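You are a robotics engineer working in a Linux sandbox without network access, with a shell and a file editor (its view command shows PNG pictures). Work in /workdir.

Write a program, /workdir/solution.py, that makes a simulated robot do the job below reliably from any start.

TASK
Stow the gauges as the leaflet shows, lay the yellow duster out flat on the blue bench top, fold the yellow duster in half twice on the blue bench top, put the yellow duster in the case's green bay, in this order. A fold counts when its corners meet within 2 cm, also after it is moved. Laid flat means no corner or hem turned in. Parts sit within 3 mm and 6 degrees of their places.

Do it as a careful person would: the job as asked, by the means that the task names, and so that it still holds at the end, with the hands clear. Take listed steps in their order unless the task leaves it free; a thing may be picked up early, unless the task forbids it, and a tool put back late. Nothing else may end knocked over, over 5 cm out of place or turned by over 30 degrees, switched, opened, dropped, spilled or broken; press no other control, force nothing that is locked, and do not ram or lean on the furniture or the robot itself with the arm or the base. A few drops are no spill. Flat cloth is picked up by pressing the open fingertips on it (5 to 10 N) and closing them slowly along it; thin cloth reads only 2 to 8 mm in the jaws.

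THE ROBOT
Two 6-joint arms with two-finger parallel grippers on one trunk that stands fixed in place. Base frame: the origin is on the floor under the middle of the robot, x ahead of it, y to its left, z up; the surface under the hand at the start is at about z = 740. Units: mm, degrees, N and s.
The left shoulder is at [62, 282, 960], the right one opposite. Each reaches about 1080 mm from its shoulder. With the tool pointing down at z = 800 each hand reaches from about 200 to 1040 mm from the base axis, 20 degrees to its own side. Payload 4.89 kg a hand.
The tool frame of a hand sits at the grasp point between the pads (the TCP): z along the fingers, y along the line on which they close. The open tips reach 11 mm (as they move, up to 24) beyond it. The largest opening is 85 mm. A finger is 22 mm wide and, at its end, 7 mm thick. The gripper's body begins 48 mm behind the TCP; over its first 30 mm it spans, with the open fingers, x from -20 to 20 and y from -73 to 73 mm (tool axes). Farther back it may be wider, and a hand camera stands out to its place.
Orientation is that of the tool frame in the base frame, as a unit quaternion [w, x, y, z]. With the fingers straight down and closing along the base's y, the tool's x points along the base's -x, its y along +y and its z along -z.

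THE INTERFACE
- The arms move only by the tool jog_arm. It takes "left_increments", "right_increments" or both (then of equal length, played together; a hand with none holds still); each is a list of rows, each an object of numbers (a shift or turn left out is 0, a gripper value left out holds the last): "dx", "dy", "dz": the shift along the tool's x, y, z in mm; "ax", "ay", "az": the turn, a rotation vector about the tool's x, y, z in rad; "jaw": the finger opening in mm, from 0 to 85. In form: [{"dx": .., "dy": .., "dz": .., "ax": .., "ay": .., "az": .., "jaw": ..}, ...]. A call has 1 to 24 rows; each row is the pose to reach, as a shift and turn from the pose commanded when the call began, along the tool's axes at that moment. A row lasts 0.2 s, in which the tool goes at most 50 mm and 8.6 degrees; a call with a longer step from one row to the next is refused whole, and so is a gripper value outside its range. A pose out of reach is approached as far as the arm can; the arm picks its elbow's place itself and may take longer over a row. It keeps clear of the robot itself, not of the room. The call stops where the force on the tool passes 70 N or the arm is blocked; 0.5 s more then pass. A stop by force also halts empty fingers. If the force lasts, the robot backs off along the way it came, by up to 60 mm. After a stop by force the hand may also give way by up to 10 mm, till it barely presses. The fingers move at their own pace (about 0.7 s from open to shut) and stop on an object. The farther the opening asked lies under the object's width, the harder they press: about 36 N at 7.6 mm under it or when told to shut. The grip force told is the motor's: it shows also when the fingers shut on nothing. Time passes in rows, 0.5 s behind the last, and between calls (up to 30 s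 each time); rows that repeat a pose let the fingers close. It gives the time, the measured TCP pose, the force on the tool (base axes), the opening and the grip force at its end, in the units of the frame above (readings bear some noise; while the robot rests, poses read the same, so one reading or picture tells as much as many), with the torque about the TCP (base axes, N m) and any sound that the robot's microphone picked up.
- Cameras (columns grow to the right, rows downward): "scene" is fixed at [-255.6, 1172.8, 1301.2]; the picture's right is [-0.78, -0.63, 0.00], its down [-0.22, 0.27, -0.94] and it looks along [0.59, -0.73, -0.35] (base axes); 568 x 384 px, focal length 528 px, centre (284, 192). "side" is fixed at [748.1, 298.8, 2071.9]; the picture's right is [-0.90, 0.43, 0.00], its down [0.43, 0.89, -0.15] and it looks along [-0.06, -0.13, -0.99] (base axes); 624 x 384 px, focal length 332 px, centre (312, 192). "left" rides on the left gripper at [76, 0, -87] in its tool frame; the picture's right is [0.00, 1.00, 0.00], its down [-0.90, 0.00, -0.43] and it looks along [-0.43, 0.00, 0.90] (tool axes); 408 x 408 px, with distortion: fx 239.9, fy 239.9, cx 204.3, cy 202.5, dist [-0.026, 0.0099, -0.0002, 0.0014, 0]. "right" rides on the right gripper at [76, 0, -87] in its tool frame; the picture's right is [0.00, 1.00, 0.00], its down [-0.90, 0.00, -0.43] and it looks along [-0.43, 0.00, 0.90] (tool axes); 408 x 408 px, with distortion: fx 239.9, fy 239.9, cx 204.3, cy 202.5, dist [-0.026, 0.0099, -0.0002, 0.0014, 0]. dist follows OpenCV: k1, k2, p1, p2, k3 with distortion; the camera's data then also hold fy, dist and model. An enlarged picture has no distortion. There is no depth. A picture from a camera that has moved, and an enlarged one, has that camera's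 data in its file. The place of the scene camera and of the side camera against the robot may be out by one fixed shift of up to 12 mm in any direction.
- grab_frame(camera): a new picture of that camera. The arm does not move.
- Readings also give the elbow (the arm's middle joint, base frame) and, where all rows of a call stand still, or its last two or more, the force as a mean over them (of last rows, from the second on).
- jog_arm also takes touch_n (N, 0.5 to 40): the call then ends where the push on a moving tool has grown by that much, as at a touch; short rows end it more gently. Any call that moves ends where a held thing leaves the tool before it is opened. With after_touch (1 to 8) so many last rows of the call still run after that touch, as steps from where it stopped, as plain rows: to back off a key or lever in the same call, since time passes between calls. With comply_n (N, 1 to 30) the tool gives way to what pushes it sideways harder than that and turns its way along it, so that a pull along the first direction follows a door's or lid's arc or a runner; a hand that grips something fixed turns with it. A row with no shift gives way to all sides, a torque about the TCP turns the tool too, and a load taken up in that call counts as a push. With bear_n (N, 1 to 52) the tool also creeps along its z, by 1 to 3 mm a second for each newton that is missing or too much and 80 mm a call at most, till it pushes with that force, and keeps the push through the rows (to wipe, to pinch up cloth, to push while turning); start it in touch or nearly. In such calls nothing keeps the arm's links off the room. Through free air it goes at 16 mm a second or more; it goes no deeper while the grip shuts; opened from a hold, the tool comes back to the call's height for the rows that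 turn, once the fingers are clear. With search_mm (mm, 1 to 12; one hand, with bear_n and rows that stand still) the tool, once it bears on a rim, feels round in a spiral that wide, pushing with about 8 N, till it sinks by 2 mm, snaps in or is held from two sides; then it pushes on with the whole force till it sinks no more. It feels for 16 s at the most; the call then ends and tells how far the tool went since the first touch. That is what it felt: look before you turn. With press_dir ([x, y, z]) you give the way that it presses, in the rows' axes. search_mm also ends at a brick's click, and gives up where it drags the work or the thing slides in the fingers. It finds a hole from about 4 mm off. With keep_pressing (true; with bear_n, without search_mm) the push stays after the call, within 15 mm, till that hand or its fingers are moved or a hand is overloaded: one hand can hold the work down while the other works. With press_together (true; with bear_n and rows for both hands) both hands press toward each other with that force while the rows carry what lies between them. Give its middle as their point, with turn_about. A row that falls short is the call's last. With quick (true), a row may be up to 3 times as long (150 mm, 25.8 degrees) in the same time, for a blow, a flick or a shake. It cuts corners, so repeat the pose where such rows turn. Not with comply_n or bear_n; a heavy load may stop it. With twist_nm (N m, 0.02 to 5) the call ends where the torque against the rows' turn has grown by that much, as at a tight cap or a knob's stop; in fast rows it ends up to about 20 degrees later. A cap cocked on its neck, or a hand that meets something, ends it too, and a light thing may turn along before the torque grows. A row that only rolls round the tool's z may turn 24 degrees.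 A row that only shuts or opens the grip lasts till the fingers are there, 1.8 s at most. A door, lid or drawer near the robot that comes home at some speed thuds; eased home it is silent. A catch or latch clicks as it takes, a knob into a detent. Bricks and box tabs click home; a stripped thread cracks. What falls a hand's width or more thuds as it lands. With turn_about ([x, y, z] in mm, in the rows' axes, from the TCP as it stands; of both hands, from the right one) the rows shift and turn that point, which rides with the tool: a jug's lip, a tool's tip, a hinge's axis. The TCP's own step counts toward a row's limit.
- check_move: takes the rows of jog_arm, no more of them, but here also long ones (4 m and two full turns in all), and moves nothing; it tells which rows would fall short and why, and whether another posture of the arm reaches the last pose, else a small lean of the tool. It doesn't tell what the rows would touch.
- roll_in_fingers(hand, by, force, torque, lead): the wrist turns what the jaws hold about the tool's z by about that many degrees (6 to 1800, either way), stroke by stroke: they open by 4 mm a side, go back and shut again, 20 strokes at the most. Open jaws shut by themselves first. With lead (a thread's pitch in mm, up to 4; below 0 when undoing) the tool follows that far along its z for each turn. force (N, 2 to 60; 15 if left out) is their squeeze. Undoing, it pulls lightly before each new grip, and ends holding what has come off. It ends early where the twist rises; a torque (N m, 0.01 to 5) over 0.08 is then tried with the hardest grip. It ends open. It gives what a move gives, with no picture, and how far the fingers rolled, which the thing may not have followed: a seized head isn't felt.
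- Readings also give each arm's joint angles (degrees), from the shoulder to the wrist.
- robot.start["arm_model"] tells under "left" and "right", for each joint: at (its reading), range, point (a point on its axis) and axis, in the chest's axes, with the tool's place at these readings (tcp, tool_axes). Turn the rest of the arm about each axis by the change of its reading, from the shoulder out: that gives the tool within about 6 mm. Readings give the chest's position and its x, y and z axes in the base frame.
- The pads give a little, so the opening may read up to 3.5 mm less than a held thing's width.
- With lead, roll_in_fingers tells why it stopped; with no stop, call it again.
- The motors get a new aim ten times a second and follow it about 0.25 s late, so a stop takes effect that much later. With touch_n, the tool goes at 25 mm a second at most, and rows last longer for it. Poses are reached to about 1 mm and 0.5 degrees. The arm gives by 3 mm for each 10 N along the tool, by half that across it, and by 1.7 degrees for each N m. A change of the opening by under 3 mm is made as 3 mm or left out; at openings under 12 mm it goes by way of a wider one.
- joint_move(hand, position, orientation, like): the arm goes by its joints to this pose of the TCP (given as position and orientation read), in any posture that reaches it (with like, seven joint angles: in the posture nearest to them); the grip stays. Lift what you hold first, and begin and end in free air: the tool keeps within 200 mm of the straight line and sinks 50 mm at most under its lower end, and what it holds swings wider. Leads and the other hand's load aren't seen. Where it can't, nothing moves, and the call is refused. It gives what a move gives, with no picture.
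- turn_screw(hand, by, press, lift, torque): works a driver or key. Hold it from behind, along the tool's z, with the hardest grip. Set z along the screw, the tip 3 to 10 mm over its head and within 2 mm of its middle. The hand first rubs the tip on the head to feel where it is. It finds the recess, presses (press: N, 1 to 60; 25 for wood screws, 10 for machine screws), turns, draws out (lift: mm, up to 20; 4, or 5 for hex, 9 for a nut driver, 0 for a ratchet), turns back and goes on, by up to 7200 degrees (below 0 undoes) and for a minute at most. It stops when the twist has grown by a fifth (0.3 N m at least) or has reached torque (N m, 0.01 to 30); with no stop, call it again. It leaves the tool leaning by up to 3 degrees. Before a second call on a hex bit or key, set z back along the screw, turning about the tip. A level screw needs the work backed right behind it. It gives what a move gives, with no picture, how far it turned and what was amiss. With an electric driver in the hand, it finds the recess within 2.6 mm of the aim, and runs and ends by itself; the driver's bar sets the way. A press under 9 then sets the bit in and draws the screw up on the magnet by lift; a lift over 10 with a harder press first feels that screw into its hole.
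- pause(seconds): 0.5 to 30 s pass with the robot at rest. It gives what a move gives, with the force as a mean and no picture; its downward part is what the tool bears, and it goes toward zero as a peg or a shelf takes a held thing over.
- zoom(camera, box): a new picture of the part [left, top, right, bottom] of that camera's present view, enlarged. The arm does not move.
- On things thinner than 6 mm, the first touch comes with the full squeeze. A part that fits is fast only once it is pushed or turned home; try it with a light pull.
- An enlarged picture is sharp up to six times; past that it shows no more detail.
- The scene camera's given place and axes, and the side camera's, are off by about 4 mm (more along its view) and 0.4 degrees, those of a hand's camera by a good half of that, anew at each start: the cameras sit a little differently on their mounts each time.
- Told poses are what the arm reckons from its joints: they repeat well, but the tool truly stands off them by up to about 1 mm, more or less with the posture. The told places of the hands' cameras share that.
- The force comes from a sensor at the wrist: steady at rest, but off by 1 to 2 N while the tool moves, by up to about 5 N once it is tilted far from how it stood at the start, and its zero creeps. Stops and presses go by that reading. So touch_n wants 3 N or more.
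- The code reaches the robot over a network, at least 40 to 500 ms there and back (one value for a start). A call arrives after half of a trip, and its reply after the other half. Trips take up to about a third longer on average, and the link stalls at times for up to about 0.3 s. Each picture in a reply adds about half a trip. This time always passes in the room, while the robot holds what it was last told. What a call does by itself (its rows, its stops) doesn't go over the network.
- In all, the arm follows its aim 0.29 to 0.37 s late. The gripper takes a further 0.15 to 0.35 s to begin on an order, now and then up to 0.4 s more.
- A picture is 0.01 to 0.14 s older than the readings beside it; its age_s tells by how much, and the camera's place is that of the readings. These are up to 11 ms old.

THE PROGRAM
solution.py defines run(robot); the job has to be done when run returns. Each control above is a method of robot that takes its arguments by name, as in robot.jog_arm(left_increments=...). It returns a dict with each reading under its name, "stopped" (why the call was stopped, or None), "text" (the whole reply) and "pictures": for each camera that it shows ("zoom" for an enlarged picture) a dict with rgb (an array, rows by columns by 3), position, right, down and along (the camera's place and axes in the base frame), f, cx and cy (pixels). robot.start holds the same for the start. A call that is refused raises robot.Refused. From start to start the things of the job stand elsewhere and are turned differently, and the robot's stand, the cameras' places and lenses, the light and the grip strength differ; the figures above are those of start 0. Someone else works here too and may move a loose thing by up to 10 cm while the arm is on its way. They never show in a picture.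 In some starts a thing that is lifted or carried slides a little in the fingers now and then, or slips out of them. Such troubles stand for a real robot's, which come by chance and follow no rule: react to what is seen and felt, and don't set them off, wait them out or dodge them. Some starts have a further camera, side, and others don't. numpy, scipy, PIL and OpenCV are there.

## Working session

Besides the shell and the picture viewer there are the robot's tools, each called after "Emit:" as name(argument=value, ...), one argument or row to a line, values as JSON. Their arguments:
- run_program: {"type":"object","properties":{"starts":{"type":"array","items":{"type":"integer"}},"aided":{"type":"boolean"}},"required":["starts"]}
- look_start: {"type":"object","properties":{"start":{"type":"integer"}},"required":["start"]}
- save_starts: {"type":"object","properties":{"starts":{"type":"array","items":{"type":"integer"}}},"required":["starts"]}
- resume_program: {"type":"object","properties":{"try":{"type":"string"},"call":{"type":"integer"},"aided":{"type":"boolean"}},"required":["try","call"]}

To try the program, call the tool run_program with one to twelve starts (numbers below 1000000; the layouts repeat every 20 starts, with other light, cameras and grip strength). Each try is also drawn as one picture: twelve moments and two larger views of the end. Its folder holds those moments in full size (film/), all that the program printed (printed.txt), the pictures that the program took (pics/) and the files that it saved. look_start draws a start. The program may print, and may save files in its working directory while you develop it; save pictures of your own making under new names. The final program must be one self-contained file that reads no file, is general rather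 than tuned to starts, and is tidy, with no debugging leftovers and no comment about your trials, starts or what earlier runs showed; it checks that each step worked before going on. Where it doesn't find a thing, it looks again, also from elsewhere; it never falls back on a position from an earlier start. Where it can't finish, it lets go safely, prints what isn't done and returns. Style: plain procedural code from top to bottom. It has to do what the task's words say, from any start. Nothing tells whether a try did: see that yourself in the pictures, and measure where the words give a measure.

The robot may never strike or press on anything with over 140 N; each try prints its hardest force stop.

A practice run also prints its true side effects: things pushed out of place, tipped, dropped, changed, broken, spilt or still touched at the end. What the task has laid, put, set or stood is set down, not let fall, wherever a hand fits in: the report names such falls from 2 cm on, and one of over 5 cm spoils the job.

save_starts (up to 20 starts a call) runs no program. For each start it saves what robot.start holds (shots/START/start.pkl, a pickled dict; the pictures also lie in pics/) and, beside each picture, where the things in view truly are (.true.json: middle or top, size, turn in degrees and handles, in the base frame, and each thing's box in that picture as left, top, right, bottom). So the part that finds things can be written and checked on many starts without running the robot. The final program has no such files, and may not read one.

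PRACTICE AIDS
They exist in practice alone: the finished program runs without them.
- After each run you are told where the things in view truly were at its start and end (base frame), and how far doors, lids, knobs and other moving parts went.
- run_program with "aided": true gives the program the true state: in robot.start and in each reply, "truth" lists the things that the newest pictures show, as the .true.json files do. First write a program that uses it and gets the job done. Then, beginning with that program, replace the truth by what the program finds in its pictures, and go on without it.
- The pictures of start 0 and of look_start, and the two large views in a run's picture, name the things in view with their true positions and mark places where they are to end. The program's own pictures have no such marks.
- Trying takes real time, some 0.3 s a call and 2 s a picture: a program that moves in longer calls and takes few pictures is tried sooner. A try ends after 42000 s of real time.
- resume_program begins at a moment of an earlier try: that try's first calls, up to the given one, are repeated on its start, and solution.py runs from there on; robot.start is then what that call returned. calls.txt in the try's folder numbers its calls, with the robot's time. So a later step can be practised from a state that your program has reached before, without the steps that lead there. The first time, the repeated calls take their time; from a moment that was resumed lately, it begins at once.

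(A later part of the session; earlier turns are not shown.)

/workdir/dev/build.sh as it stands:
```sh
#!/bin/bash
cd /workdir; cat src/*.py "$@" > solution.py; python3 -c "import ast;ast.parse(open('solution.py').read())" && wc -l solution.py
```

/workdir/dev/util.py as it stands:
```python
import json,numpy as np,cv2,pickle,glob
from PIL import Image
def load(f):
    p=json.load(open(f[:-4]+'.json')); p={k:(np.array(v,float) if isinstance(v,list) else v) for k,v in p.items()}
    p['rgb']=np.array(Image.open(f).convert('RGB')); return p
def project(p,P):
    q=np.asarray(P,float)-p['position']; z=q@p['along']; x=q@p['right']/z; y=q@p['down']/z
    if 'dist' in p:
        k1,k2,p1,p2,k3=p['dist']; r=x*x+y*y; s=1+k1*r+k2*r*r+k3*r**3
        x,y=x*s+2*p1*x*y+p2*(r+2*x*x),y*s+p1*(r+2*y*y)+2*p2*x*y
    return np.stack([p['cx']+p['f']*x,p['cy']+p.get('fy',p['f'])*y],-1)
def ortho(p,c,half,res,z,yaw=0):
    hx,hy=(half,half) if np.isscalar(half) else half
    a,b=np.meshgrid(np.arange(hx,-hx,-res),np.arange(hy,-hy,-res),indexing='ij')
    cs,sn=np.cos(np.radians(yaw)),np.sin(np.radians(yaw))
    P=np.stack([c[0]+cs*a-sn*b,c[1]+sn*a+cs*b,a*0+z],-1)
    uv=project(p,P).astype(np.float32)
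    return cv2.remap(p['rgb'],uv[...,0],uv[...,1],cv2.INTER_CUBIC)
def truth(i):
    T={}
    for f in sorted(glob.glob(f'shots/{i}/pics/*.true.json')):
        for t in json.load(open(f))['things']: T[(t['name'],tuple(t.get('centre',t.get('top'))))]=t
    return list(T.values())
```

```bash
cd /workdir && cat src/70_spread.py src/80_fold.py
```

```text
# ---------------------------------------------------------------- spreading the duster

def tips_at(xy, z, turn, jaw):
    """The waypoint that has the middle between the fingertips at this place."""
    return at_height(xy, z) - turn[:, 2] * tip_reach(jaw), turn, jaw


def lead(rig, routes, step=35.0):
    """Like follow, for a way that has to be free."""
    if max(stretch(hand, place, turn) for hand, route in routes.items() for place, turn, _ in route) > 0.985:
        raise Stuck("a place is out of reach")
    insist(follow(rig, routes, step))


def beside_case(rig, gap):
    """The y that lies this far to the left of the case."""
    return case_corners(rig)[:, 1].max() + gap


def hand_for(places, z):
    """The right hand if it reaches all these places with ease, else the one that reaches them better."""
    needs = {hand: max(stretch(hand, at_height(xy, z), downward()) for xy in places) for hand in HANDS}
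    return "right" if needs["right"] < 0.92 else min(needs, key=needs.get)


def watch(rig, xy, radius):
    """A picture from above of what lies within radius of the point; the right hand takes it where it reaches."""
    height, turn = 2.3 * radius, downward()
    for hand, aside in (("right", 0.0), ("right", -0.25), ("left", 0.0)):
        place = at_height(xy + height * np.array([-0.177, aside]), BENCH + height) - turn @ CAMERA_AT
        if stretch(hand, place, turn) < 0.95 and (hand == "left" or place[1] < 230):
            break
    while stretch(hand, place, turn) > 0.95:
        place[:2] -= 10.0 * unit(place[:2] - ARM_BASE[hand])
    go_to(rig, hand, place, turn, 85.0)
    return take_closeup(rig, hand, at_height(xy, BENCH), 1.25 * radius)


def find_duster(rig, radius=215.0, z=BENCH + 3.0):
    """Looks for the duster where it was last, then all along the bench."""
    for xy in [rig.duster_at] + [np.array([rig.front + 200.0, y]) for y in (300.0, 0.0, 550.0, -300.0)]:
        for attempt in range(3):
            picture = watch(rig, xy, radius)
            duster = read_duster(rig, picture, xy, z)
            if duster is None:
                break
            show_duster(picture, duster)
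            if duster.whole or attempt == 2:
                rig.duster_at = duster.middle
                return duster
            xy, radius = duster.centre, min(radius + 40.0, 235.0)
        radius = 215.0
    raise Stuck("the duster was not found")


def touch_down(rig, hand, xy, turn, jaw):
    """Sets the open fingertips on whatever lies at this place."""
    go_to(rig, hand, *tips_at(xy, BENCH + 85.0, turn, jaw))
    if not follow(rig, {hand: [tips_at(xy, BENCH + 38.0, turn, jaw)]}, 20.0):
        follow(rig, {hand: [tips_at(xy, BENCH - 5.0, turn, jaw)]}, 5.0, touch_n=4.0)


def glide(rig, xy, legs, jaw=85.0):
    """Slides the duster under two fingertips pressed on it at xy; each leg is (place, turn since the start).

    The fingertips end side by side along the bench's edge, as nearly as the wrist allows."""
    hand = hand_for([xy] + [place for place, _ in legs], BENCH + 110.0)
    low, high = WRIST_RANGE[hand]
    total = legs[-1][1]
    yaw = min(np.arange(max(low, low - total), min(high, high - total), 1.0),
              key=lambda yaw: abs(wrap(yaw + total, 180.0)) + abs(yaw + total) / 20)
    touch_down(rig, hand, xy, downward(yaw), jaw)
    turned = 0.0
    for place, angle in legs:
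        turn, here = downward(yaw + angle), position(rig, hand)
        target = np.array([max(place[0], rig.front + 22.0 + abs(turn[0, 1]) * jaw / 2), place[1], here[2]])
        route = [((here + target) / 2, downward(yaw + (turned + angle) / 2), None)] + [(target, turn, None)] * 2
        stopped = follow(rig, {hand: route}, 18.0, bear_n=4.0)
        if stopped: note("GLIDE", hand, position(rig, hand) - target, rig.reading[hand + "_ft_force"], stopped)  # DEBUG
        turned = angle
    lift(rig, [hand], BENCH + 110.0)


def press_point(duster, wanted, margin):
    """The place nearest to the wanted one that lies margin inside the duster's outline, or as far as any does."""
    depth = distance_to(duster.grid, ~duster.mask)
    inner = duster.grid.xy[depth >= min(margin, depth.max() - 2.0)]
    return inner[np.linalg.norm(inner - wanted, axis=1).argmin()]


def comb(rig, duster, way):
    """Turns that side of the duster to the bench's front edge, lets it hang over, and draws it back."""
    note("comb", way)
    xy = press_point(duster, duster.centre - 40.0 * heading(way), 60.0)
    angle = wrap(180.0 - way)
    y = beside_case(rig, 225.0)
    glide(rig, xy, [(np.array([rig.front + x, y]), angle) for x in (190.0, 0.0, 238.0)])
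    rig.duster_at = np.array([rig.front + 190.0, y])


def pull_taut(rig, first, second):
    """Presses on two neighbouring corners, one with each hand, and draws them apart till their hem is straight."""
    along = unit(second.xy - first.xy)
    middle = (first.xy + second.xy) / 2
    middle[1] = max(middle[1], beside_case(rig, SIDE / 2 + 15.0))
    jaw, routes = 30.0, {}
    for corner, hem, sign in ((first, first.outgoing, 1.0), (second, second.incoming, -1.0)):
        hand = "right" if sign * along[1] > 0 else "left"
        ends = ((corner.xy, hem), (middle - sign * (SIDE / 2 + 3.0) * along, along))
        routes[hand] = [(xy + 19.0 * sign * way + 32.0 * left_of(way), downward(bearing(sign * way), -6.0)) for xy, way in ends]
    note("pull", first.xy, second.xy)
    lift(rig, HANDS, 940.0)
    lead(rig, {hand: [tips_at(xy, z, turn, jaw) for z in (900.0, BENCH + 25.0)] for hand, ((xy, turn), _) in routes.items()})
    lead(rig, {hand: [tips_at(xy, BENCH + 5.0, turn, jaw)] for hand, ((xy, turn), _) in routes.items()}, 5.0)
    jog(rig, {hand: [(position(rig, hand), axes(rig, hand), None)] * 4 for hand in HANDS}, bear_n=5.0)
    follow(rig, {hand: [(at_height(tips_at(xy, 0.0, turn, jaw)[0], position(rig, hand)[2]), turn, None)] * 2
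                 for hand, (_, (xy, turn)) in routes.items()}, 7.0, bear_n=5.0)
    note("pulled", *[rig.reading[hand + "_ft_force"] for hand in HANDS], rig.reading["stopped"])
    lift(rig, HANDS, BENCH + 110.0)


def pinch(rig, hands, span):
    """Presses the open fingertips on the cloth and closes them slowly along it."""
    turns = {hand: axes(rig, hand) for hand in hands}
    for jaws in ([span] * 6, np.r_[np.arange(span, 0.0, -4.0), 0.0, 0.0, 0.0]):
        jog(rig, {hand: [(position(rig, hand), turns[hand], jaw) for jaw in jaws] for hand in hands}, bear_n=8.0)


def shake_out(rig, duster):
    """Pinches the duster's upper layer near its rim, lets it hang open, and draws it back over the bench's edge."""
    note("shake out")
    rim = duster.outline[np.linalg.norm(duster.outline - duster.middle, axis=1).argmax()]
    xy = press_point(duster, rim, 32.0)
    y = beside_case(rig, 225.0)
    hand = hand_for([xy, (rig.front + 300.0, y)], BENCH + 330.0)
    turn = downward(wrap(bearing(rim - duster.middle), 180.0))
    touch_down(rig, hand, xy, turn, 44.0)
    pinch(rig, [hand], 44.0)
    follow(rig, {hand: [tips_at(xy, BENCH + 330.0, turn, 0.0)] + [
        tips_at((rig.front + x, y), BENCH + z, downward(), 0.0)
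        for x, z in ((-45, 330), (-45, 130), (40, 45), (290, 22), (300, 14))]}, 22.0)
    set_jaws(rig, [hand], 50.0)
    lift(rig, [hand], BENCH + 140.0)
    rig.duster_at = np.array([rig.front + 170.0, y])


def spread(rig):
    """Combs and pulls the duster out till it lies flat on the bench; gives it as it then lies."""
    combed, pulled_at = False, 0.0
    for count in range(30):
        duster = find_duster(rig)
        if lies_flat(duster) and duster.outline[:, 0].min() > rig.front + 2.0:
            return duster
        pair = slack_hem(duster) if count and abs(duster.share - pulled_at) > 0.015 else None
        if pair is None:
            comb(rig, duster, ragged_side(duster, combed))
            combed = True
            continue
        askew = wrap(bearing(pair[1].xy - pair[0].xy) - 90.0, 180.0)
        home = np.array([rig.front + 180.0, beside_case(rig, 195.0)])
        if abs(askew) > 35.0 or length(duster.centre - home) > 70.0 or duster.outline[:, 0].min() < rig.front + 5.0:
            note("square up", askew)
            glide(rig, press_point(duster, duster.centre, 60.0), [(home + [0.0, 20.0], -askew)])
            rig.duster_at, combed = home, False
        else:
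            pull_taut(rig, *pair)
            pulled_at = duster.share
    raise Stuck("the duster would not lie flat")


# ---------------------------------------------------------------- folding the duster and putting it away
# A hold gives each hand its place to the left of the hold's middle and its axes; the jaws close along x.
# Positive tilt leans the wrists toward +x; yaw turns the whole hold about the vertical.

OVERHANG = 21.0
GRIP_GAP = 3.0
GRIP_TILT = -34.0


def two_hands(half):
    lean = 8.0 if half < 70 else 0.0
    return {"left": (half, downward(-90.0, -lean)), "right": (-half, downward(90.0, -lean))}


def station(hold, xy, z, tilt=0.0, jaw=0.0, yaw=0.0, apart=0.0):
    return {hand: tips_at(xy + np.sign(offset) * max(abs(offset), apart) * heading(yaw + 90.0), z,
                          spin(UP, yaw) @ spin([0, 1, 0], tilt) @ turn, jaw)
            for hand, (offset, turn) in hold.items()}


def by_hand(stations):
    return {hand: [each[hand] for each in stations] for hand in stations[0]}


def holding(rig, hold):
    note("holding", *[opening(rig, hand) for hand in hold])
    return all(opening(rig, hand) > 1.2 for hand in hold)


def put_down(rig, hands):
    """Lowers the hands, with whatever they hold, onto what lies beneath, lets go there and lifts them."""
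    nearest = min(position(rig, hand)[0] for hand in hands)
    shift = np.array([max(rig.front + 150.0 - nearest, 0.0), 0.0, 0.0])
    follow(rig, {hand: [(at_height(position(rig, hand) + shift, max(position(rig, hand)[2], BENCH + 60.0)),
                         axes(rig, hand), None)] for hand in hands}, 20.0)
    follow(rig, {hand: [(at_height(position(rig, hand), BENCH + 30.0), axes(rig, hand), None)] for hand in hands},
           5.0, touch_n=5.0)
    set_jaws(rig, hands, max(opening(rig, hand) for hand in hands) + 30.0)
    lift(rig, hands, 940.0)


def carry(rig, hold, stations, step):
    """Carries the cloth through the stations; puts it down if a hand has lost it, and tells whether it got there."""
    if not follow(rig, by_hand(stations), step) and holding(rig, hold):
        return True
    note("CARRY FAILED", rig.reading["stopped"], *[(position(rig, hand), opening(rig, hand)) for hand in hold])
    snap("carry", position(rig, "right"), 250)
    put_down(rig, list(hold))
    return False


def release(rig, hold, xy, z, tilt, yaw=0.0, sweep=42.0):
    """Opens the jaws and draws them off the way they lean, so that the upper finger strokes the end down."""
    away = np.sign(tilt) * heading(yaw)
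    rise = np.sin(np.radians(abs(tilt))) / 2
    jog(rig, by_hand([station(hold, xy, z + jaw * rise, tilt, jaw, yaw) for jaw in (8, 14, 20, 26, 32, 32, 32, 32)]))
    lead(rig, by_hand([station(hold, xy + sweep * away, z + 32.0 * rise + 30.0 - sweep / 2, tilt * (1 - sweep / 120), 32.0, yaw),
                       station(hold, xy + (sweep + 10.0) * away, z + 80.0, tilt / 4, 32.0, yaw)]), 10.0)
    lead(rig, by_hand([station(hold, xy, 940.0, 0.0, 32.0, yaw, apart=140.0)]))


def fold_in_half(rig, duster):
    """Pinches up the flat duster's middle line, so that both halves hang, and lays them down together."""
    yaw, centre = wrap(duster.angle, 90.0), duster.centre
    width = np.ptp(duster.outline @ heading(yaw + 90.0))
    hold, span = two_hands(width / 2 - 16.0), 52.0
    lift(rig, HANDS, 960.0)
    lead(rig, by_hand([station(hold, centre, z, 0.0, span, yaw) for z in (920.0, 760.0)]))
    lead(rig, by_hand([station(hold, centre, BENCH + 6.0, 0.0, span, yaw)]), 5.0)
    pinch(rig, HANDS, span)
    crease = np.array([rig.front + 150.0, beside_case(rig, width / 2 + 32.0)])
    while stretch("right", *station(hold, crease + [8.0, 0.0], 790.0, 40.0)["right"][:2]) > 0.975:
        crease[0] -= 3.0
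    edge = np.array([rig.front, crease[1]])
    if carry(rig, hold, [station(hold, centre, BENCH + 22.0, yaw=yaw)] * 3, 10.0) and carry(
            rig, hold, [station(hold, centre, 925.0, yaw=yaw)] + [
                station(hold, edge + [x, 0.0], z, tilt) for x, z, tilt in ((-55, 925, 10), (-55, 845, 20), (0, 830, 35), (60, 800, 40))
            ] + [station(hold, crease - [35.0, 0.0], 772.0, 40.0), station(hold, crease, 756.0, 40.0)], 16.0):
        release(rig, hold, crease, 756.0, 40.0)
        rig.duster_at = crease - [55.0, 0.0]


def measure_front(rig, duster):
    """Finds the bench's front edge to either side of the duster."""
    grid = make_grid((rig.front - 15.0, duster.centre[1] - 160.0), (rig.front + 15.0, duster.centre[1] + 160.0), 0.5)
    image, seen = from_above(duster.picture, grid, BENCH)
    bare = (seen & (read_grid(duster.grid, distance_to(duster.grid, duster.mask), grid.xy) > 10)).all(0)
    if bare.sum() > 40:
        blue = np.median(image[:, bare, 2].astype(float) - image[:, bare, 0], axis=1)
        rig.front = float(grid.xy[ndimage.gaussian_filter1d(blue, 2.0, order=1).argmax(), 0, 0])
    note("front", rig.front, bare.sum())


def clamp_end(rig, hold, y):
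    """Scoops up the end that juts over the bench's edge and takes it by its faces; tells whether all the hands have it."""
    edge = np.array([rig.front - GRIP_GAP, y])

    def lower_tip_at(x, z, jaw):
        along, up = jaw / 2 * heading(-GRIP_TILT)
        return station(hold, edge + [x + along, 0.0], z + up, GRIP_TILT, jaw)

    lift(rig, hold, 960.0)
    if "left" not in hold:
        park(rig, "left")
    lead(rig, by_hand([station(hold, edge + [x, 0.0], z, tilt, 85.0, apart=apart) for x, z, tilt, apart in
                       ((70, 950, 0, 140), (45, 880, -15, 0), (0, 800, GRIP_TILT, 0), (0, 745, GRIP_TILT, 0))]))
    lead(rig, by_hand([lower_tip_at(x, z, 85.0) for x, z in ((-32, 702), (-6, 703), (-5, 728), (0, 746))]), 6.0)
    jog(rig, by_hand([lower_tip_at(0.0, 746.0, jaw) for jaw in np.r_[np.arange(85.0, 0.0, -6.0), np.zeros(6)]]))
    note("clamped", *[rig.reading[hand + "_ft_force"] for hand in hold])
    lead(rig, by_hand([station(hold, edge + [5.0, 0.0], BENCH + 25.0, GRIP_TILT)] * 3), 8.0)
    if holding(rig, hold) and all(opening(rig, hand) < 7.0 for hand in hold):
        return True
    release(rig, hold, edge + [5.0, 0.0], BENCH + 20.0, GRIP_TILT, sweep=10.0)
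    return False


def take_end(rig, duster, shape, forward, hold, aside):
    """Turns the folded duster's side at the bearing forward to +x, slides its near end over the bench's edge,
    and takes it there, aside from its middle. Gives the duster as it lay, or None if it is not of that shape."""
    y = max(beside_case(rig, 98.0), -20.0)
    for attempt in range(8):
        if not lies_folded(duster, *shape):
            break
        way = wrap(duster.angle, 90.0) + (0.0 if attempt else forward)
        jut = rig.front - np.percentile(duster.outline[:, 0], 6.0)
        note("jut", jut, way, duster.centre[1] - y)
        if attempt and abs(way) < 2.5 and abs(jut - OVERHANG) < 3.5 and abs(duster.centre[1] - y) < 8:
            if clamp_end(rig, hold, duster.centre[1] + aside):
                return duster
        else:
            half = -np.percentile((duster.outline - duster.centre) @ heading(way), 6.0)
            rig.duster_at = np.array([rig.front - OVERHANG + half, y])
            clear = np.array([rig.front + 170.0, y + 85.0])
            legs = [(clear, 0.0), (clear, -way)] if abs(way) > 10 else []
            glide(rig, duster.centre, legs + [(rig.duster_at, -way)])
        duster = find_duster(rig, 90.0 + 80.0 * shape[0])
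        measure_front(rig, duster)
    return None


def fold_again(rig):
    """Carries the once folded duster's one end over to the other; tells whether it did."""
    hold = two_hands(48.0)
    strip = take_end(rig, find_duster(rig, 170.0), (1.0, 0.5), 90.0, hold, 0.0)
    if strip is None:
        return False
    y = strip.centre[1]
    near, far = np.percentile(strip.outline[:, 0], [6.0, 94.0])
    start = np.array([rig.front - GRIP_GAP, y])
    end = np.array([far - (start[0] - near) - 11.0, y + (far - near) / 2 * np.sin(np.radians(wrap(strip.angle, 180.0)))])
    way = ((0.08, 790, -30), (0.27, 825, -18), (0.5, 840, 0), (0.73, 820, 13), (0.92, 780, 23), (1.0, 756, 25))
    if not carry(rig, hold, [station(hold, start + share * (end - start), z, tilt) for share, z, tilt in way], 12.0):
        return False
    release(rig, hold, end, 756.0, 25.0)
    rig.duster_at = np.array([far - 72.0, y])
    return True


def lay_in_bay(rig):
    """Takes the twice folded duster beside its four corners, and draws it over the case's wall into the bay.

    Tells whether it then lies there, still folded."""
    hold, aside = {"right": (0.0, downward(-90.0))}, 24.0
    packet = find_duster(rig, 130.0)
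    relocate_case(rig)
    packet = take_end(rig, packet, (0.5, 0.5), 180.0, hold, -aside)
    if packet is None:
        return False
    yaw = rig.case[2] + 90.0
    edge = np.array([rig.front, packet.centre[1] - aside])
    end = on_case(rig, BAY_MIDDLE + [aside - 5.0, -42.0])
    rise = [station(hold, edge + [x, 0.0], z, tilt) for x, z, tilt in ((10, 800, -34), (60, 895, -30))]
    way = [station(hold, end + offset * heading(yaw), z, tilt, yaw=yaw) for offset, z, tilt in
           ((205, 895, -30), (190, 870, -32), (135, 848, -38), (75, 824, -42), (26, 796, -42), (0, 768, -40))]
    if not (carry(rig, hold, rise + way[:1], 16.0) and carry(rig, hold, way[1:], 11.0)):
        return False
    release(rig, hold, end, 768.0, -40.0, yaw, sweep=16.0)
    rig.duster_at = on_case(rig, BAY_MIDDLE)
    packet = find_duster(rig, 130.0, BENCH + BAY_FLOOR + 7.0)
    off_middle = np.abs((packet.outline - on_case(rig, BAY_MIDDLE)) @ spin(UP, rig.case[2])[:2, :2]).max()
    note("in bay", off_middle)
    return lies_folded(packet, 0.5, 0.5) and off_middle < BAY_HALF + 6.0


def put_duster_away(rig):
    rig.duster_at = rig.grid.xy[rig.duster_area if rig.duster_area.any() else rig.bench].mean(0)
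    for attempt in range(4):
        if attempt:
            duster = find_duster(rig)
            if duster.share < 0.8:
                shake_out(rig, duster)
        fold_in_half(rig, spread(rig))
        if fold_again(rig) and lay_in_bay(rig):
            return
    raise Stuck("the duster does not lie neatly folded in the bay")
```

```bash
cd /workdir && cat dev/t10.py && cat dev/h_drop.py && cat dev/last.sh dev/res.py dev/mkres.py dev/cb.sh
```

```text
import sys,pickle,glob,json; sys.path.insert(0,'dev')
from util import *
for f in sorted(glob.glob('src/[1-4]*.py')): exec(open(f).read())
np.set_printoptions(precision=1,suppress=True,linewidth=200)
def note(*a): pass
def truth(s):
    T={}
    for f in glob.glob(f'shots/{s%20}/pics/*.true.json'):
        d=json.load(open(f)); d=d if isinstance(d,list) else d.get('things',d)
        for t in d: T[(t['name'],tuple(t.get('centre',t.get('top'))))]=t
    return list(T.values())
sets=[]
for f in sorted(glob.glob('runs/005_start*/data.pkl')):
    d=pickle.load(open(f,'rb')); sets.append((f,d['survey'],d['truth']))
for r in sorted(glob.glob(sys.argv[1] if len(sys.argv)>1 else 'runs/008_start*')):
    fs=[f for f in sorted(glob.glob(r+'/pics/0*_*.png')) if f.endswith(('left.png','right.png')) and '000_' not in f][:8]
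    sets.append((r,[load(f) for f in fs],truth(int(r.split('start')[1]))))
ims=[]
for name,pics,T in sets:
    rig=SimpleNamespace(grid=make_grid((200.,-800.),(1300.,800.),2.5))
    ok=read_survey(rig,pics)
    im=np.dstack([rig.bench*120,rig.covered*255,rig.duster_area*255]).astype(np.uint8)
    if ok:
        for q in leaflet_corners(rig,0)[:4]: cv2.circle(im,tuple(int(v) for v in cell_of(rig.grid,q[:2])[::-1]),4,(0,0,255),-1)
        for q in rig.loose: cv2.circle(im,tuple(int(v) for v in cell_of(rig.grid,q.xy)[::-1]),9,(255,255,255),1)
    ims.append(cv2.resize(im[::-1,::-1],None,fx=.7,fy=.7,interpolation=cv2.INTER_AREA))
    if not ok: print(name,'FAIL'); continue
    L=[t for t in T if t['name']=='leaflet']; tl=None
    if L: tl=np.r_[np.array(L[0]['centre'][:2])-96.5*heading(L[0]['yaw']+90),L[0]['yaw']+90]
    G=np.array([t['centre'][:2] for t in T if any(k in t['name'] for k in('ring','plug','vee','cyl'))])
    S=np.array([s.xy for s in rig.loose]); D=np.linalg.norm(G[:,None]-S[None],axis=2)
    B=[t for t in T if 'bench' in t['name']][0]
    print(name,ok,rig.leaflet,tl,'missed',G[D.min(1)>20].tolist(),'false',S[D.min(0)>20].round().tolist(),'front',rig.grid.xy[rig.bench][:,0].min()-(B['top'][0]-346))

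ims+=[ims[0]*0]*(-len(ims)%4); cv2.imwrite('v/a.png',np.vstack([np.hstack(ims[i:i+4]) for i in range(0,len(ims),4)]))
import pickle
def small(p): return {k:v for k,v in p.items()}
def drop(rig,held,rng,kind):
    hand=held.hand
    seat=next(s for s in GAUGES[held.name].seats if s not in rig.filled)
    tilt=0.
    if kind=='deck': xy=on_case(rig,(rng.uniform(25,168),rng.uniform(-98,98)))
    elif kind=='look': xy=on_case(rig,np.array(seat if held.width==28 else (max(seat[0],125.),seat[1]))+rng.normal(0,4,2))
    elif kind=='bay': xy=on_case(rig,(rng.uniform(-120,20),rng.uniform(-100,100)))
    else: xy=free_place(rig,position(rig,hand)[:2],{hand}); tilt=rng.uniform(25,50)
    place,turn=pose_for(held,at_height(xy,BENCH+CARRY),rig.case[2]+90.)
    if tilt:
        turn=spin(at_height(heading(rng.uniform(0,360)),0),tilt)@turn; place=place+10*UP
    travel(rig,hand,place,turn,step=35.)
    set_jaws(rig,[hand],held.width+8.)
    lift(rig,[hand],BENCH+140)
    rig.reading=rig.robot.pause(seconds=2.)
    return xy
def truth_near(rig,hand,name,xy):
    for cam in (hand,'scene'):
        T=rig.robot.grab_frame(camera=cam).get('truth') or []
        key={'vee block':'vee','cylinder square':'cylinder'}.get(name) or name.replace(' plug',' master plug').replace(' ring',' setting ring')
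        c=[t for t in T if key in t['name']]
        c=[t for t in c if length(np.array(t['centre'][:2])-xy)<(110 if key=='vee' else 400)]
        if c: return min(c,key=lambda t:length(np.array(t['centre'][:2])-xy)),T
    return None,T
def run(robot):
    rig=make_rig(robot); rig.front=0.; rig.leaflet=np.array([2000.,0,0])
    find_everything(rig)
    rng=np.random.default_rng(int(abs(rig.case[0]*1000)))
    out=[]; oncase=0; todo=list(rig.loose)
    todo.sort(key=lambda s:(not s.red,-s.xy[1]))
    for spot in todo:
        if not any(spot is s for s in rig.loose) or not inspect(rig,spot): continue
        g=plan_grip(rig,spot)
        if g is None or not g.direct: continue
        held=take_gauge(rig,spot)
        if held is None or not in_grip(rig,held): continue
        kind=rng.choice(['in','deck','look','bay','bench'],p=[.2,.25,.17,.08,.3])
        if kind in('deck','look') and oncase>=3: kind='bench'
        if kind=='bench' and 'ring' in held.name and rng.random()<.7: kind='in'
        if kind=='in':
            if not insert(rig,held): set_down(rig,held)
            continue
        oncase+=kind in('deck','look')
        xy=drop(rig,held,rng,kind)
        hand=hover_over(rig,xy)
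        first=[take_closeup(rig,hand,at_height(xy,BENCH+20),150.)]
        t,T=truth_near(rig,hand,held.name,xy)
        note('drop',held.name,kind,xy,t)
        if t is None or t['centre'][2]<700: continue
        c=np.array(t['centre'][:2])+rng.normal(0,3,2); views=[]
        for off in ((60,0),(30,110),(-70,0),(30,-110)):
            h=hover_over(rig,c+off)
            if h: views.append(dict(take_closeup(rig,h,at_height(c,BENCH+25),60.),hand=h))
        t,T=truth_near(rig,hand,held.name,c)
        out.append(dict(name=held.name,kind=kind,drop=xy,aim=c,truth=t,all=T,first=first,views=views,filled=list(rig.filled),case=rig.case.copy(),leaflet=rig.leaflet,front=rig.front))
        rig.loose.append(new_spot(c,False))
        pickle.dump(dict(items=out,bench=rig.bench,duster=rig.duster_area),open('drops.pkl','wb'))
#!/bin/bash
cd /workdir; d=$(ls -d runs/* | tail -1); echo $d; cut -c1-${W:-230} $d/log.txt; rm -f v/a.png; ls $d/d*.jpg >/dev/null 2>&1 && python3 dev/sheet.py v/a.png ${1:-5} ${2:-340} $d/d*.jpg; date
def resumed(robot,at=(0,0),filled=None):
    rig=make_rig(robot); rig.front=300.0; rig.case=np.array([515.16, -269.15, 0.12]); rig.leaflet=np.array([774.33, -178.84, 0.72]); rig.camera_fix['right']=np.array([1.79, -3.12, 6.45, -0.1, -0.15, -0.27]); rig.duster_at=np.array(at,float)
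    rig.filled=[s for k in GAUGES.values() for s in k.seats] if filled is None else filled
    return rig
import sys,re
L=open(f'runs/{sys.argv[1]}/log.txt').read().split('\n')
def nums(l): return [float(x) for x in re.findall(r'-?\d+\.?\d*',l.split(']',1)[1])]
cal=nums([l for l in L if 'calibration' in l][-1]); sv=nums([l for l in L if ' survey' in l][0])
cs=nums([l for l in L if '] case' in l][-1])
open('dev/res.py','w').write(f'''def resumed(robot,at=(0,0),filled=None):
    rig=make_rig(robot); rig.front={sv[0]}; rig.case=np.array({cs[:3]}); rig.leaflet=np.array({sv[4:7]}); rig.camera_fix['right']=np.array({cal[3:9]}); rig.duster_at=np.array(at,float)
    rig.filled=[s for k in GAUGES.values() for s in k.seats] if filled is None else filled
    return rig
''')
print(open('dev/res.py').read())
#!/bin/bash
cd /workdir; dev/build.sh dev/dbg.py dev/res.py dev/c1.py
```

```bash
cd /workdir && time python3 dev/t10.py 2>&1 | tail -30; dev/build.sh dev/dbg.py
```

```text
Traceback (most recent call last):
  File "/workdir/dev/t10.py", line 21, in <module>
    ok=read_survey(rig,pics)
  File "<string>", line 224, in read_survey
  File "<string>", line 181, in spot_gauges
  File "<string>", line 162, in odd_patches
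  File "<string>", line 95, in on_deck
AttributeError: 'types.SimpleNamespace' object has no attribute 'filled'
1876 solution.py
real	0m2.169s
user	0m1.933s
sys	0m0.255s
```

```bash
cd /workdir && sed -i 's/rig=SimpleNamespace(grid=make_grid((200.,-800.),(1300.,800.),2.5))/rig=SimpleNamespace(filled=[],grid=make_grid((200.,-800.),(1300.,800.),2.5))/' dev/t10.py && time python3 dev/t10.py 2>&1 | tail -30
```

```text
runs/005_start20/data.pkl True [929.3  -8.7  -0.7] [927.6  -8.6  -2. ] missed [[951.0, -281.0]] false [[785.0, 441.0]] front -4.0
runs/005_start21/data.pkl True [ 873.6 -113.6   -2.1] [ 874.6 -156.6   -2. ] missed [[913.0, 96.0]] false [] front -1.5
runs/005_start22/data.pkl True [ 784.7 -285.1    0.7] [ 784.5 -287.7    1. ] missed [] false [[542.0, 304.0], [403.0, 340.0], [364.0, 233.0]] front -1.5
runs/005_start27/data.pkl True [814.8 -72.2  -2.9] [816.6 -74.6  -2. ] missed [] false [[487.0, 474.0]] front -4.0
runs/005_start29/data.pkl True [ 831.  -139.8   -2.1] [ 831.5 -139.3   -1. ] missed [] false [[714.0, 392.0], [587.0, 381.0]] front -1.5
runs/005_start36/data.pkl True [981.  -81.2   0. ] [ 982.5 -112.3   -1. ] missed [[928.0, -263.0]] false [] front -4.0
runs/008_start40 True [928.4  -7.3  -1.4] None missed [] false [[782.0, 441.0]] front 1.0
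runs/008_start41 True [ 875.7 -157.3   -2.1] None missed [] false [] front -4.0
runs/008_start42 True [ 785.1 -287.6    0.7] [ 784.5 -287.7    1. ] missed [] false [[546.0, 301.0], [405.0, 339.0], [366.0, 230.0]] front -1.5
runs/008_start43 True [ 975.8 -124.9   -1.4] None missed [[652.0, -16.0]] false [[747.0, 395.0]] front -1.5
runs/008_start47 True [819.8 -76.   -2.1] [816.6 -74.6  -2. ] missed [[664.0, 265.0]] false [[489.0, 470.0], [620.0, 429.0]] front -1.5
runs/008_start49 True [ 835.8 -137.4   -0.7] None missed [] false [[715.0, 395.0]] front -4.0
runs/008_start51 True [831.8 -48.9   2.1] [830.6 -46.4   2. ] missed [] false [[561.0, 452.0]] front -4.0
runs/008_start56 True [ 984.8 -112.4   -0.7] None missed [[643.0, 22.0]] false [] front -1.5
real	0m29.525s
user	0m28.500s
sys	0m2.183s
```

Emit:
run_program(
  starts=[101,104,107,112,114,115,117,119],
  aided=true,
)

```text
start 101: the program ran to its end; ended at 799 s after 538 calls; force stops 0; side effects: none; picture: runs/058_start101/film.png
truly, at the start (base frame, mm): small setting ring middle [655.0, -383.0, 748.0], turned -154.0 degrees; small master plug middle [743.0, 149.0, 762.0], turned 161.0 degrees; middle setting ring middle [679.0, -455.0, 748.0], turned -64.0 degrees; middle master plug middle [913.0, 96.0, 762.0], turned 76.0 degrees; large setting ring middle [489.0, -413.0, 748.0], turned -6.0 degrees; large master plug middle [811.0, 34.0, 762.0], turned 84.0 degrees; small vee block middle [533.0, -46.0, 755.0], turned 147.0 degrees; small vee block middle [760.0, 55.0, 755.0], turned 105.0 degrees; cylinder square middle [567.0, 4.0, 763.0], turned -180.0 degrees; yellow duster middle [581.0, 346.0, 760.0], its own corners [[599.0, 399.0, 742.0], [627.0, 310.0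, 749.0], [590.0, 206.0, 741.0], [548.0, 396.0, 741.0]], 32% lying open; blue bench top top [750.0, -10.0, 740.0], turned -90.0 degrees; case's green bay top [543.0, -220.0, 750.0], turned -90.0 degrees; wooden case middle [615.0, -220.0, 757.0], turned -90.0 degrees; leaflet middle [971.0, -160.0, 873.0], turned -92.0 degrees
truly, at the end (base frame, mm): small setting ring middle [667.0, -156.0, 770.0], turned -155.0 degrees; small master plug middle [762.0, -158.0, 772.0], turned 160.0 degrees; middle setting ring middle [667.0, -216.0, 770.0], turned -34.0 degrees; middle master plug middle [504.0, 69.0, 752.0], turned 82.0 degrees; large setting ring middle [667.0, -282.0, 770.0], turned -6.0 degrees; large master plug middle [762.0, -282.0, 772.0], turned 84.0 degrees; small vee block middle [716.0, -186.0, 765.0], turned 90.0 degrees; small vee block middle [716.0, -254.0, 765.0], turned 90.0 degrees; cylinder square middle [716.0, -298.0, 773.0], turned 69.0 degrees; yellow duster middle [581.0, 346.0, 760.0], its own corners [[599.0, 399.0, 742.0], [627.0, 310.0, 749.0], [590.0, 206.0, 741.0], [548.0, 396.0, 741.0]], 32% lying open; blue bench top top [750.0, -10.0, 740.0], turned -90.0 degrees; case's green bay top [544.0, -220.0, 750.0], turned -90.0 degrees; wooden case middle [615.0, -220.0, 757.0], turned -90.0 degrees
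Not done: stow the gauges; spread and fold the duster and put it in the bay (not stowed: middle plug).

start 104: the program ran to its end; ended at 740 s after 348 calls; force stops 0; side effects: none; picture: runs/058_start104/film.png
truly, at the start (base frame, mm): small setting ring middle [580.0, -391.0, 748.0], turned 80.0 degrees; small master plug middle [671.0, 78.0, 762.0], turned -5.0 degrees; middle setting ring middle [750.0, -312.0, 748.0], turned -102.0 degrees; middle master plug middle [713.0, 3.0, 762.0], turned 23.0 degrees; large setting ring middle [733.0, -388.0, 748.0], turned -25.0 degrees; large master plug middle [804.0, 79.0, 762.0], turned -121.0 degrees; small vee block middle [648.0, 4.0, 755.0], turned 168.0 degrees; small vee block middle [584.0, 21.0, 755.0], turned -154.0 degrees; cylinder square middle [830.0, -87.0, 763.0], turned -147.0 degrees; yellow duster middle [634.0, 384.0, 757.0], its own corners [[671.0, 438.0, 743.0], [717.0, 382.0, 761.0], [628.0, 259.0, 741.0], [541.0, 448.0, 741.0]], 38% lying open; blue bench top top [800.0, 40.0, 740.0], turned -90.0 degrees; case's green bay top [554.0, -160.0, 750.0], turned -88.0 degrees; wooden case middle [625.0, -157.0, 757.0], turned -88.0 degrees
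truly, at the end (base frame, mm): small setting ring middle [675.0, -91.0, 770.0], turned 79.0 degrees; small master plug middle [770.0, -89.0, 772.0], turned -5.0 degrees; middle setting ring middle [677.0, -151.0, 770.0], turned -71.0 degrees; middle master plug middle [772.0, -151.0, 772.0], turned 23.0 degrees; large setting ring middle [680.0, -217.0, 770.0], turned -55.0 degrees; large master plug middle [774.0, -213.0, 772.0], turned -121.0 degrees; small vee block middle [725.0, -120.0, 765.0], turned 93.0 degrees; small vee block middle [728.0, -188.0, 765.0], turned 93.0 degrees; cylinder square middle [729.0, -231.0, 773.0], turned -148.0 degrees; yellow duster middle [552.0, -156.0, 754.0], its own corners [[619.0, -228.0, 751.0], [623.0, -223.0, 751.0], [619.0, -219.0, 755.0], [618.0, -220.0, 754.0]], 28% lying open; blue bench top top [800.0, 40.0, 740.0], turned -90.0 degrees; case's green bay top [554.0, -160.0, 750.0], turned -88.0 degrees
Done: the gauges are stowed, and the duster lies folded in the bay.

start 107: the program ran to its end; ended at 627 s after 327 calls; force stops 0; side effects: none; picture: runs/058_start107/film.png
truly, at the start (base frame, mm): small setting ring middle [747.0, -319.0, 748.0], turned -34.0 degrees; small master plug middle [623.0, 27.0, 762.0], turned 44.0 degrees; middle setting ring middle [523.0, -291.0, 748.0], turned 146.0 degrees; middle master plug middle [775.0, -108.0, 762.0], turned 130.0 degrees; large setting ring middle [755.0, -400.0, 748.0], turned 124.0 degrees; large master plug middle [577.0, 229.0, 762.0], turned 86.0 degrees; small vee block middle [460.0, 34.0, 755.0], turned 128.0 degrees; small vee block middle [664.0, 265.0, 755.0], turned -129.0 degrees; cylinder square middle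 [640.0, 184.0, 763.0], turned -170.0 degrees; yellow duster middle [537.0, 424.0, 759.0], its own corners [[580.0, 470.0, 741.0], [623.0, 381.0, 753.0], [520.0, 304.0, 741.0], [494.0, 476.0, 741.0]], 33% lying open; blue bench top top [700.0, 90.0, 740.0], turned -90.0 degrees; case's green bay top [493.0, -120.0, 750.0], turned -90.0 degrees; wooden case middle [565.0, -120.0, 757.0], turned -90.0 degrees; leaflet middle [913.0, -78.0, 873.0], turned -92.0 degrees
truly, at the end (base frame, mm): small setting ring middle [617.0, -56.0, 770.0], turned -34.0 degrees; small master plug middle [712.0, -58.0, 772.0], turned 43.0 degrees; middle setting ring middle [617.0, -116.0, 770.0], turned 146.0 degrees; middle master plug middle [712.0, -120.0, 772.0], turned 130.0 degrees; large setting ring middle [617.0, -182.0, 770.0], turned 169.0 degrees; large master plug middle [712.0, -182.0, 772.0], turned 86.0 degrees; small vee block middle [666.0, -86.0, 765.0], turned 90.0 degrees; small vee block middle [666.0, -154.0, 765.0], turned -90.0 degrees; cylinder square middle [666.0, -198.0, 773.0], turned -170.0 degrees; yellow duster middle [494.0, -118.0, 754.0], its own corners [[562.0, -192.0, 753.0], [565.0, -184.0, 751.0], [558.0, -183.0, 756.0], [558.0, -184.0, 755.0]], 28% lying open; blue bench top top [700.0, 90.0, 740.0], turned -90.0 degrees; case's green bay top [493.0, -120.0, 750.0], turned -90.0 degrees
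Done: the gauges are stowed, and the duster lies folded in the bay.

start 112: the program ran to its end; ended at 880 s after 460 calls; force stops 0; side effects: none; picture: runs/058_start112/film.png
truly, at the start (base frame, mm): small setting ring middle [455.0, -373.0, 748.0], turned 110.0 degrees; small master plug middle [776.0, -133.0, 762.0], turned -101.0 degrees; middle setting ring middle [530.0, -382.0, 748.0], turned -125.0 degrees; middle master plug middle [751.0, 49.0, 762.0], turned 93.0 degrees; large setting ring middle [645.0, -456.0, 748.0], turned 48.0 degrees; large master plug middle [555.0, 49.0, 762.0], turned 67.0 degrees; small vee block middle [679.0, 66.0, 755.0], turned -123.0 degrees; small vee block middle [706.0, -25.0, 755.0], turned 16.0 degrees; cylinder square middle [673.0, -94.0, 763.0], turned 176.0 degrees; yellow duster middle [558.0, 403.0, 758.0], its own corners [[607.0, 446.0, 742.0], [584.0, 332.0, 775.0], [516.0, 273.0, 741.0], [526.0, 469.0, 741.0]], 35% lying open; blue bench top top [700.0, -10.0, 740.0], turned -90.0 degrees; case's green bay top [493.0, -220.0, 750.0], turned -90.0 degrees; wooden case middle [565.0, -220.0, 757.0], turned -90.0 degrees
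truly, at the end (base frame, mm): small setting ring middle [617.0, -156.0, 770.0], turned -172.0 degrees; small master plug middle [712.0, -158.0, 772.0], turned -101.0 degrees; middle setting ring middle [617.0, -216.0, 770.0], turned -125.0 degrees; middle master plug middle [713.0, -220.0, 772.0], turned 18.0 degrees; large setting ring middle [618.0, -282.0, 770.0], turned 49.0 degrees; large master plug middle [713.0, -282.0, 772.0], turned 67.0 degrees; small vee block middle [666.0, -254.0, 765.0], turned 91.0 degrees; small vee block middle [667.0, -186.0, 765.0], turned -90.0 degrees; cylinder square middle [666.0, -299.0, 773.0], turned -92.0 degrees; yellow duster middle [507.0, 86.0, 744.0], its own corners [[423.0, -20.0, 752.0], [332.0, 129.0, 741.0], [589.0, 251.0, 741.0], [602.0, -9.0, 741.0]], 67% lying open; blue bench top top [700.0, -10.0, 740.0], turned -90.0 degrees; case's green bay top [494.0, -220.0, 750.0], turned -90.0 degrees; wooden case middle [565.0, -220.0, 757.0], turned -90.0 degrees
truly, parts that move: bar lathe emergency stop switch slides from 0 (shut) to 12 (open) mm: 0 at the start, 0 to 0 on the way, 0 at the end
Not done: spread and fold the duster and put it in the bay (the duster would not lie flat).

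start 114: the program ran to its end; ended at 842 s after 396 calls; force stops 0; side effects: none; picture: runs/058_start114/film.png
truly, at the start (base frame, mm): small setting ring middle [611.0, -116.0, 748.0], turned -24.0 degrees; small master plug middle [638.0, 47.0, 762.0], turned -108.0 degrees; middle setting ring middle [734.0, -416.0, 748.0], turned -106.0 degrees; middle master plug middle [716.0, -28.0, 762.0], turned 180.0 degrees; large setting ring middle [628.0, -468.0, 748.0], turned 30.0 degrees; large master plug middle [747.0, -134.0, 762.0], turned -140.0 degrees; small vee block middle [885.0, -184.0, 755.0], turned -3.0 degrees; small vee block middle [726.0, 17.0, 755.0], turned 1.0 degrees; cylinder square middle [833.0, -94.0, 763.0], turned 56.0 degrees; yellow duster middle [671.0, 281.0, 753.0], its own corners [[698.0, 356.0, 741.0], [733.0, 264.0, 757.0], [710.0, 141.0, 741.0], [533.0, 314.0, 741.0]], 44% lying open; blue bench top top [800.0, -60.0, 740.0], turned -90.0 degrees; case's green bay top [593.0, -270.0, 750.0], turned -90.0 degrees; wooden case middle [665.0, -270.0, 757.0], turned -90.0 degrees
truly, at the end (base frame, mm): small setting ring middle [717.0, -207.0, 770.0], turned -24.0 degrees; small master plug middle [812.0, -209.0, 772.0], turned -55.0 degrees; middle setting ring middle [717.0, -267.0, 770.0], turned -151.0 degrees; middle master plug middle [812.0, -271.0, 772.0], turned 104.0 degrees; large setting ring middle [717.0, -333.0, 770.0], turned 31.0 degrees; large master plug middle [812.0, -333.0, 772.0], turned -140.0 degrees; small vee block middle [766.0, -237.0, 765.0], turned 90.0 degrees; small vee block middle [766.0, -305.0, 765.0], turned 90.0 degrees; cylinder square middle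 [766.0, -349.0, 773.0], turned 56.0 degrees; yellow duster middle [595.0, -270.0, 754.0], its own corners [[663.0, -337.0, 751.0], [660.0, -334.0, 756.0], [659.0, -340.0, 755.0], [659.0, -339.0, 752.0]], 28% lying open; blue bench top top [800.0, -60.0, 740.0], turned -90.0 degrees; case's green bay top [594.0, -270.0, 750.0], turned -90.0 degrees; wooden case middle [665.0, -271.0, 757.0], turned -90.0 degrees
Done: the gauges are stowed, and the duster lies folded in the bay.

start 115: the program ran to its end; ended at 674 s after 318 calls; force stops 0; side effects: none; picture: runs/058_start115/film.png
truly, at the start (base frame, mm): small setting ring middle [736.0, -406.0, 748.0], turned -75.0 degrees; small master plug middle [729.0, 129.0, 762.0], turned -41.0 degrees; middle setting ring middle [849.0, -373.0, 748.0], turned -10.0 degrees; middle master plug middle [811.0, 16.0, 762.0], turned 127.0 degrees; large setting ring middle [806.0, -445.0, 748.0], turned -7.0 degrees; large master plug middle [706.0, -39.0, 762.0], turned -29.0 degrees; small vee block middle [596.0, -75.0, 755.0], turned 134.0 degrees; small vee block middle [614.0, 50.0, 755.0], turned -3.0 degrees; cylinder square middle [827.0, 166.0, 763.0], turned -157.0 degrees; yellow duster middle [606.0, 302.0, 754.0], its own corners [[636.0, 369.0, 741.0], [718.0, 311.0, 756.0], [600.0, 146.0, 741.0], [541.0, 358.0, 741.0]], 42% lying open; blue bench top top [800.0, -10.0, 740.0], turned -90.0 degrees; case's green bay top [593.0, -220.0, 750.0], turned -90.0 degrees; wooden case middle [665.0, -220.0, 757.0], turned -90.0 degrees
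truly, at the end (base frame, mm): small setting ring middle [717.0, -156.0, 770.0], turned -114.0 degrees; small master plug middle [812.0, -157.0, 772.0], turned -45.0 degrees; middle setting ring middle [717.0, -215.0, 770.0], turned -10.0 degrees; middle master plug middle [812.0, -219.0, 772.0], turned 128.0 degrees; large setting ring middle [717.0, -282.0, 770.0], turned -23.0 degrees; large master plug middle [812.0, -281.0, 772.0], turned -29.0 degrees; small vee block middle [766.0, -186.0, 765.0], turned -90.0 degrees; small vee block middle [766.0, -254.0, 765.0], turned 90.0 degrees; cylinder square middle [766.0, -297.0, 773.0], turned -157.0 degrees; yellow duster middle [592.0, -213.0, 754.0], its own corners [[660.0, -281.0, 751.0], [658.0, -276.0, 756.0], [655.0, -289.0, 758.0], [656.0, -283.0, 752.0]], 27% lying open; blue bench top top [800.0, -10.0, 740.0], turned -90.0 degrees; case's green bay top [594.0, -220.0, 750.0], turned -90.0 degrees; wooden case middle [665.0, -220.0, 757.0], turned -90.0 degrees
Done: the gauges are stowed, and the duster lies folded in the bay.

start 117: the program ran to its end; ended at 694 s after 328 calls; force stops 0; side effects: none; picture: runs/058_start117/film.png
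truly, at the start (base frame, mm): small setting ring middle [731.0, -457.0, 748.0], turned 170.0 degrees; small master plug middle [647.0, -308.0, 762.0], turned -168.0 degrees; middle setting ring middle [728.0, -344.0, 748.0], turned 126.0 degrees; middle master plug middle [584.0, 112.0, 762.0], turned 70.0 degrees; large setting ring middle [471.0, -444.0, 748.0], turned -78.0 degrees; large master plug middle [467.0, -18.0, 762.0], turned -22.0 degrees; small vee block middle [614.0, -18.0, 755.0], turned -10.0 degrees; small vee block middle [782.0, -63.0, 755.0], turned 26.0 degrees; cylinder square middle [471.0, 144.0, 763.0], turned -27.0 degrees; yellow duster middle [566.0, 437.0, 755.0], its own corners [[622.0, 476.0, 741.0], [610.0, 362.0, 741.0], [550.0, 306.0, 741.0], [433.0, 508.0, 741.0]], 44% lying open; blue bench top top [700.0, 40.0, 740.0], turned -90.0 degrees; case's green bay top [494.0, -170.0, 750.0], turned -90.0 degrees; wooden case middle [565.0, -170.0, 757.0], turned -90.0 degrees
truly, at the end (base frame, mm): small setting ring middle [617.0, -106.0, 770.0], turned 170.0 degrees; small master plug middle [712.0, -108.0, 772.0], turned -168.0 degrees; middle setting ring middle [617.0, -166.0, 770.0], turned 141.0 degrees; middle master plug middle [712.0, -169.0, 772.0], turned 70.0 degrees; large setting ring middle [617.0, -232.0, 770.0], turned -78.0 degrees; large master plug middle [712.0, -232.0, 772.0], turned -22.0 degrees; small vee block middle [666.0, -204.0, 765.0], turned -90.0 degrees; small vee block middle [666.0, -136.0, 765.0], turned 90.0 degrees; cylinder square middle [666.0, -248.0, 773.0], turned -26.0 degrees; yellow duster middle [494.0, -163.0, 754.0], its own corners [[557.0, -236.0, 755.0], [555.0,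 -237.0, 754.0], [554.0, -237.0, 752.0], [559.0, -226.0, 751.0]], 26% lying open; blue bench top top [700.0, 40.0, 740.0], turned -90.0 degrees; case's green bay top [494.0, -170.0, 750.0], turned -90.0 degrees; wooden case middle [565.0, -170.0, 757.0], turned -90.0 degrees
truly, parts that move: bar lathe emergency stop switch slides from 0 (shut) to 12 (open) mm: 0 at the start, 0 to 0 on the way, 0 at the end
Done: the gauges are stowed, and the duster lies folded in the bay.

start 119: the program ran to its end; ended at 768 s after 324 calls; force stops 0; side effects: none; picture: runs/058_start119/film.png
truly, at the start (base frame, mm): small setting ring middle [824.0, -180.0, 748.0], turned 61.0 degrees; small master plug middle [831.0, 23.0, 762.0], turned 83.0 degrees; middle setting ring middle [713.0, -311.0, 748.0], turned 80.0 degrees; middle master plug middle [611.0, 40.0, 762.0], turned 52.0 degrees; large setting ring middle [806.0, -449.0, 748.0], turned 100.0 degrees; large master plug middle [557.0, 88.0, 762.0], turned 71.0 degrees; small vee block middle [796.0, 99.0, 755.0], turned 41.0 degrees; small vee block middle [625.0, -27.0, 755.0], turned -47.0 degrees; cylinder square middle [692.0, 230.0, 763.0], turned 65.0 degrees; yellow duster middle [647.0, 409.0, 754.0], its own corners [[676.0, 456.0, 741.0], [760.0, 397.0, 772.0], [623.0, 262.0, 741.0], [580.0, 473.0, 741.0]], 38% lying open; blue bench top top [750.0, 40.0, 740.0], turned -90.0 degrees; case's green bay top [543.0, -170.0, 750.0], turned -90.0 degrees; wooden case middle [615.0, -170.0, 757.0], turned -90.0 degrees; leaflet middle [975.0, -153.0, 873.0], turned -93.0 degrees
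truly, at the end (base frame, mm): small setting ring middle [667.0, -106.0, 770.0], turned 60.0 degrees; small master plug middle [762.0, -109.0, 772.0], turned 85.0 degrees; middle setting ring middle [667.0, -166.0, 770.0], turned 144.0 degrees; middle master plug middle [762.0, -170.0, 772.0], turned 52.0 degrees; large setting ring middle [667.0, -232.0, 770.0], turned 100.0 degrees; large master plug middle [763.0, -232.0, 772.0], turned 70.0 degrees; small vee block middle [716.0, -205.0, 765.0], turned 89.0 degrees; small vee block middle [716.0, -136.0, 765.0], turned 89.0 degrees; cylinder square middle [716.0, -248.0, 773.0], turned 66.0 degrees; yellow duster middle [546.0, -169.0, 754.0], its own corners [[608.0, -240.0, 754.0], [609.0, -243.0, 752.0], [610.0, -242.0, 751.0], [611.0, -231.0, 755.0]], 27% lying open; blue bench top top [750.0, 40.0, 740.0], turned -90.0 degrees; case's green bay top [544.0, -170.0, 750.0], turned -90.0 degrees; wooden case middle [615.0, -170.0, 757.0], turned -90.0 degrees
Done: the gauges are stowed, and the duster lies folded in the bay.
```

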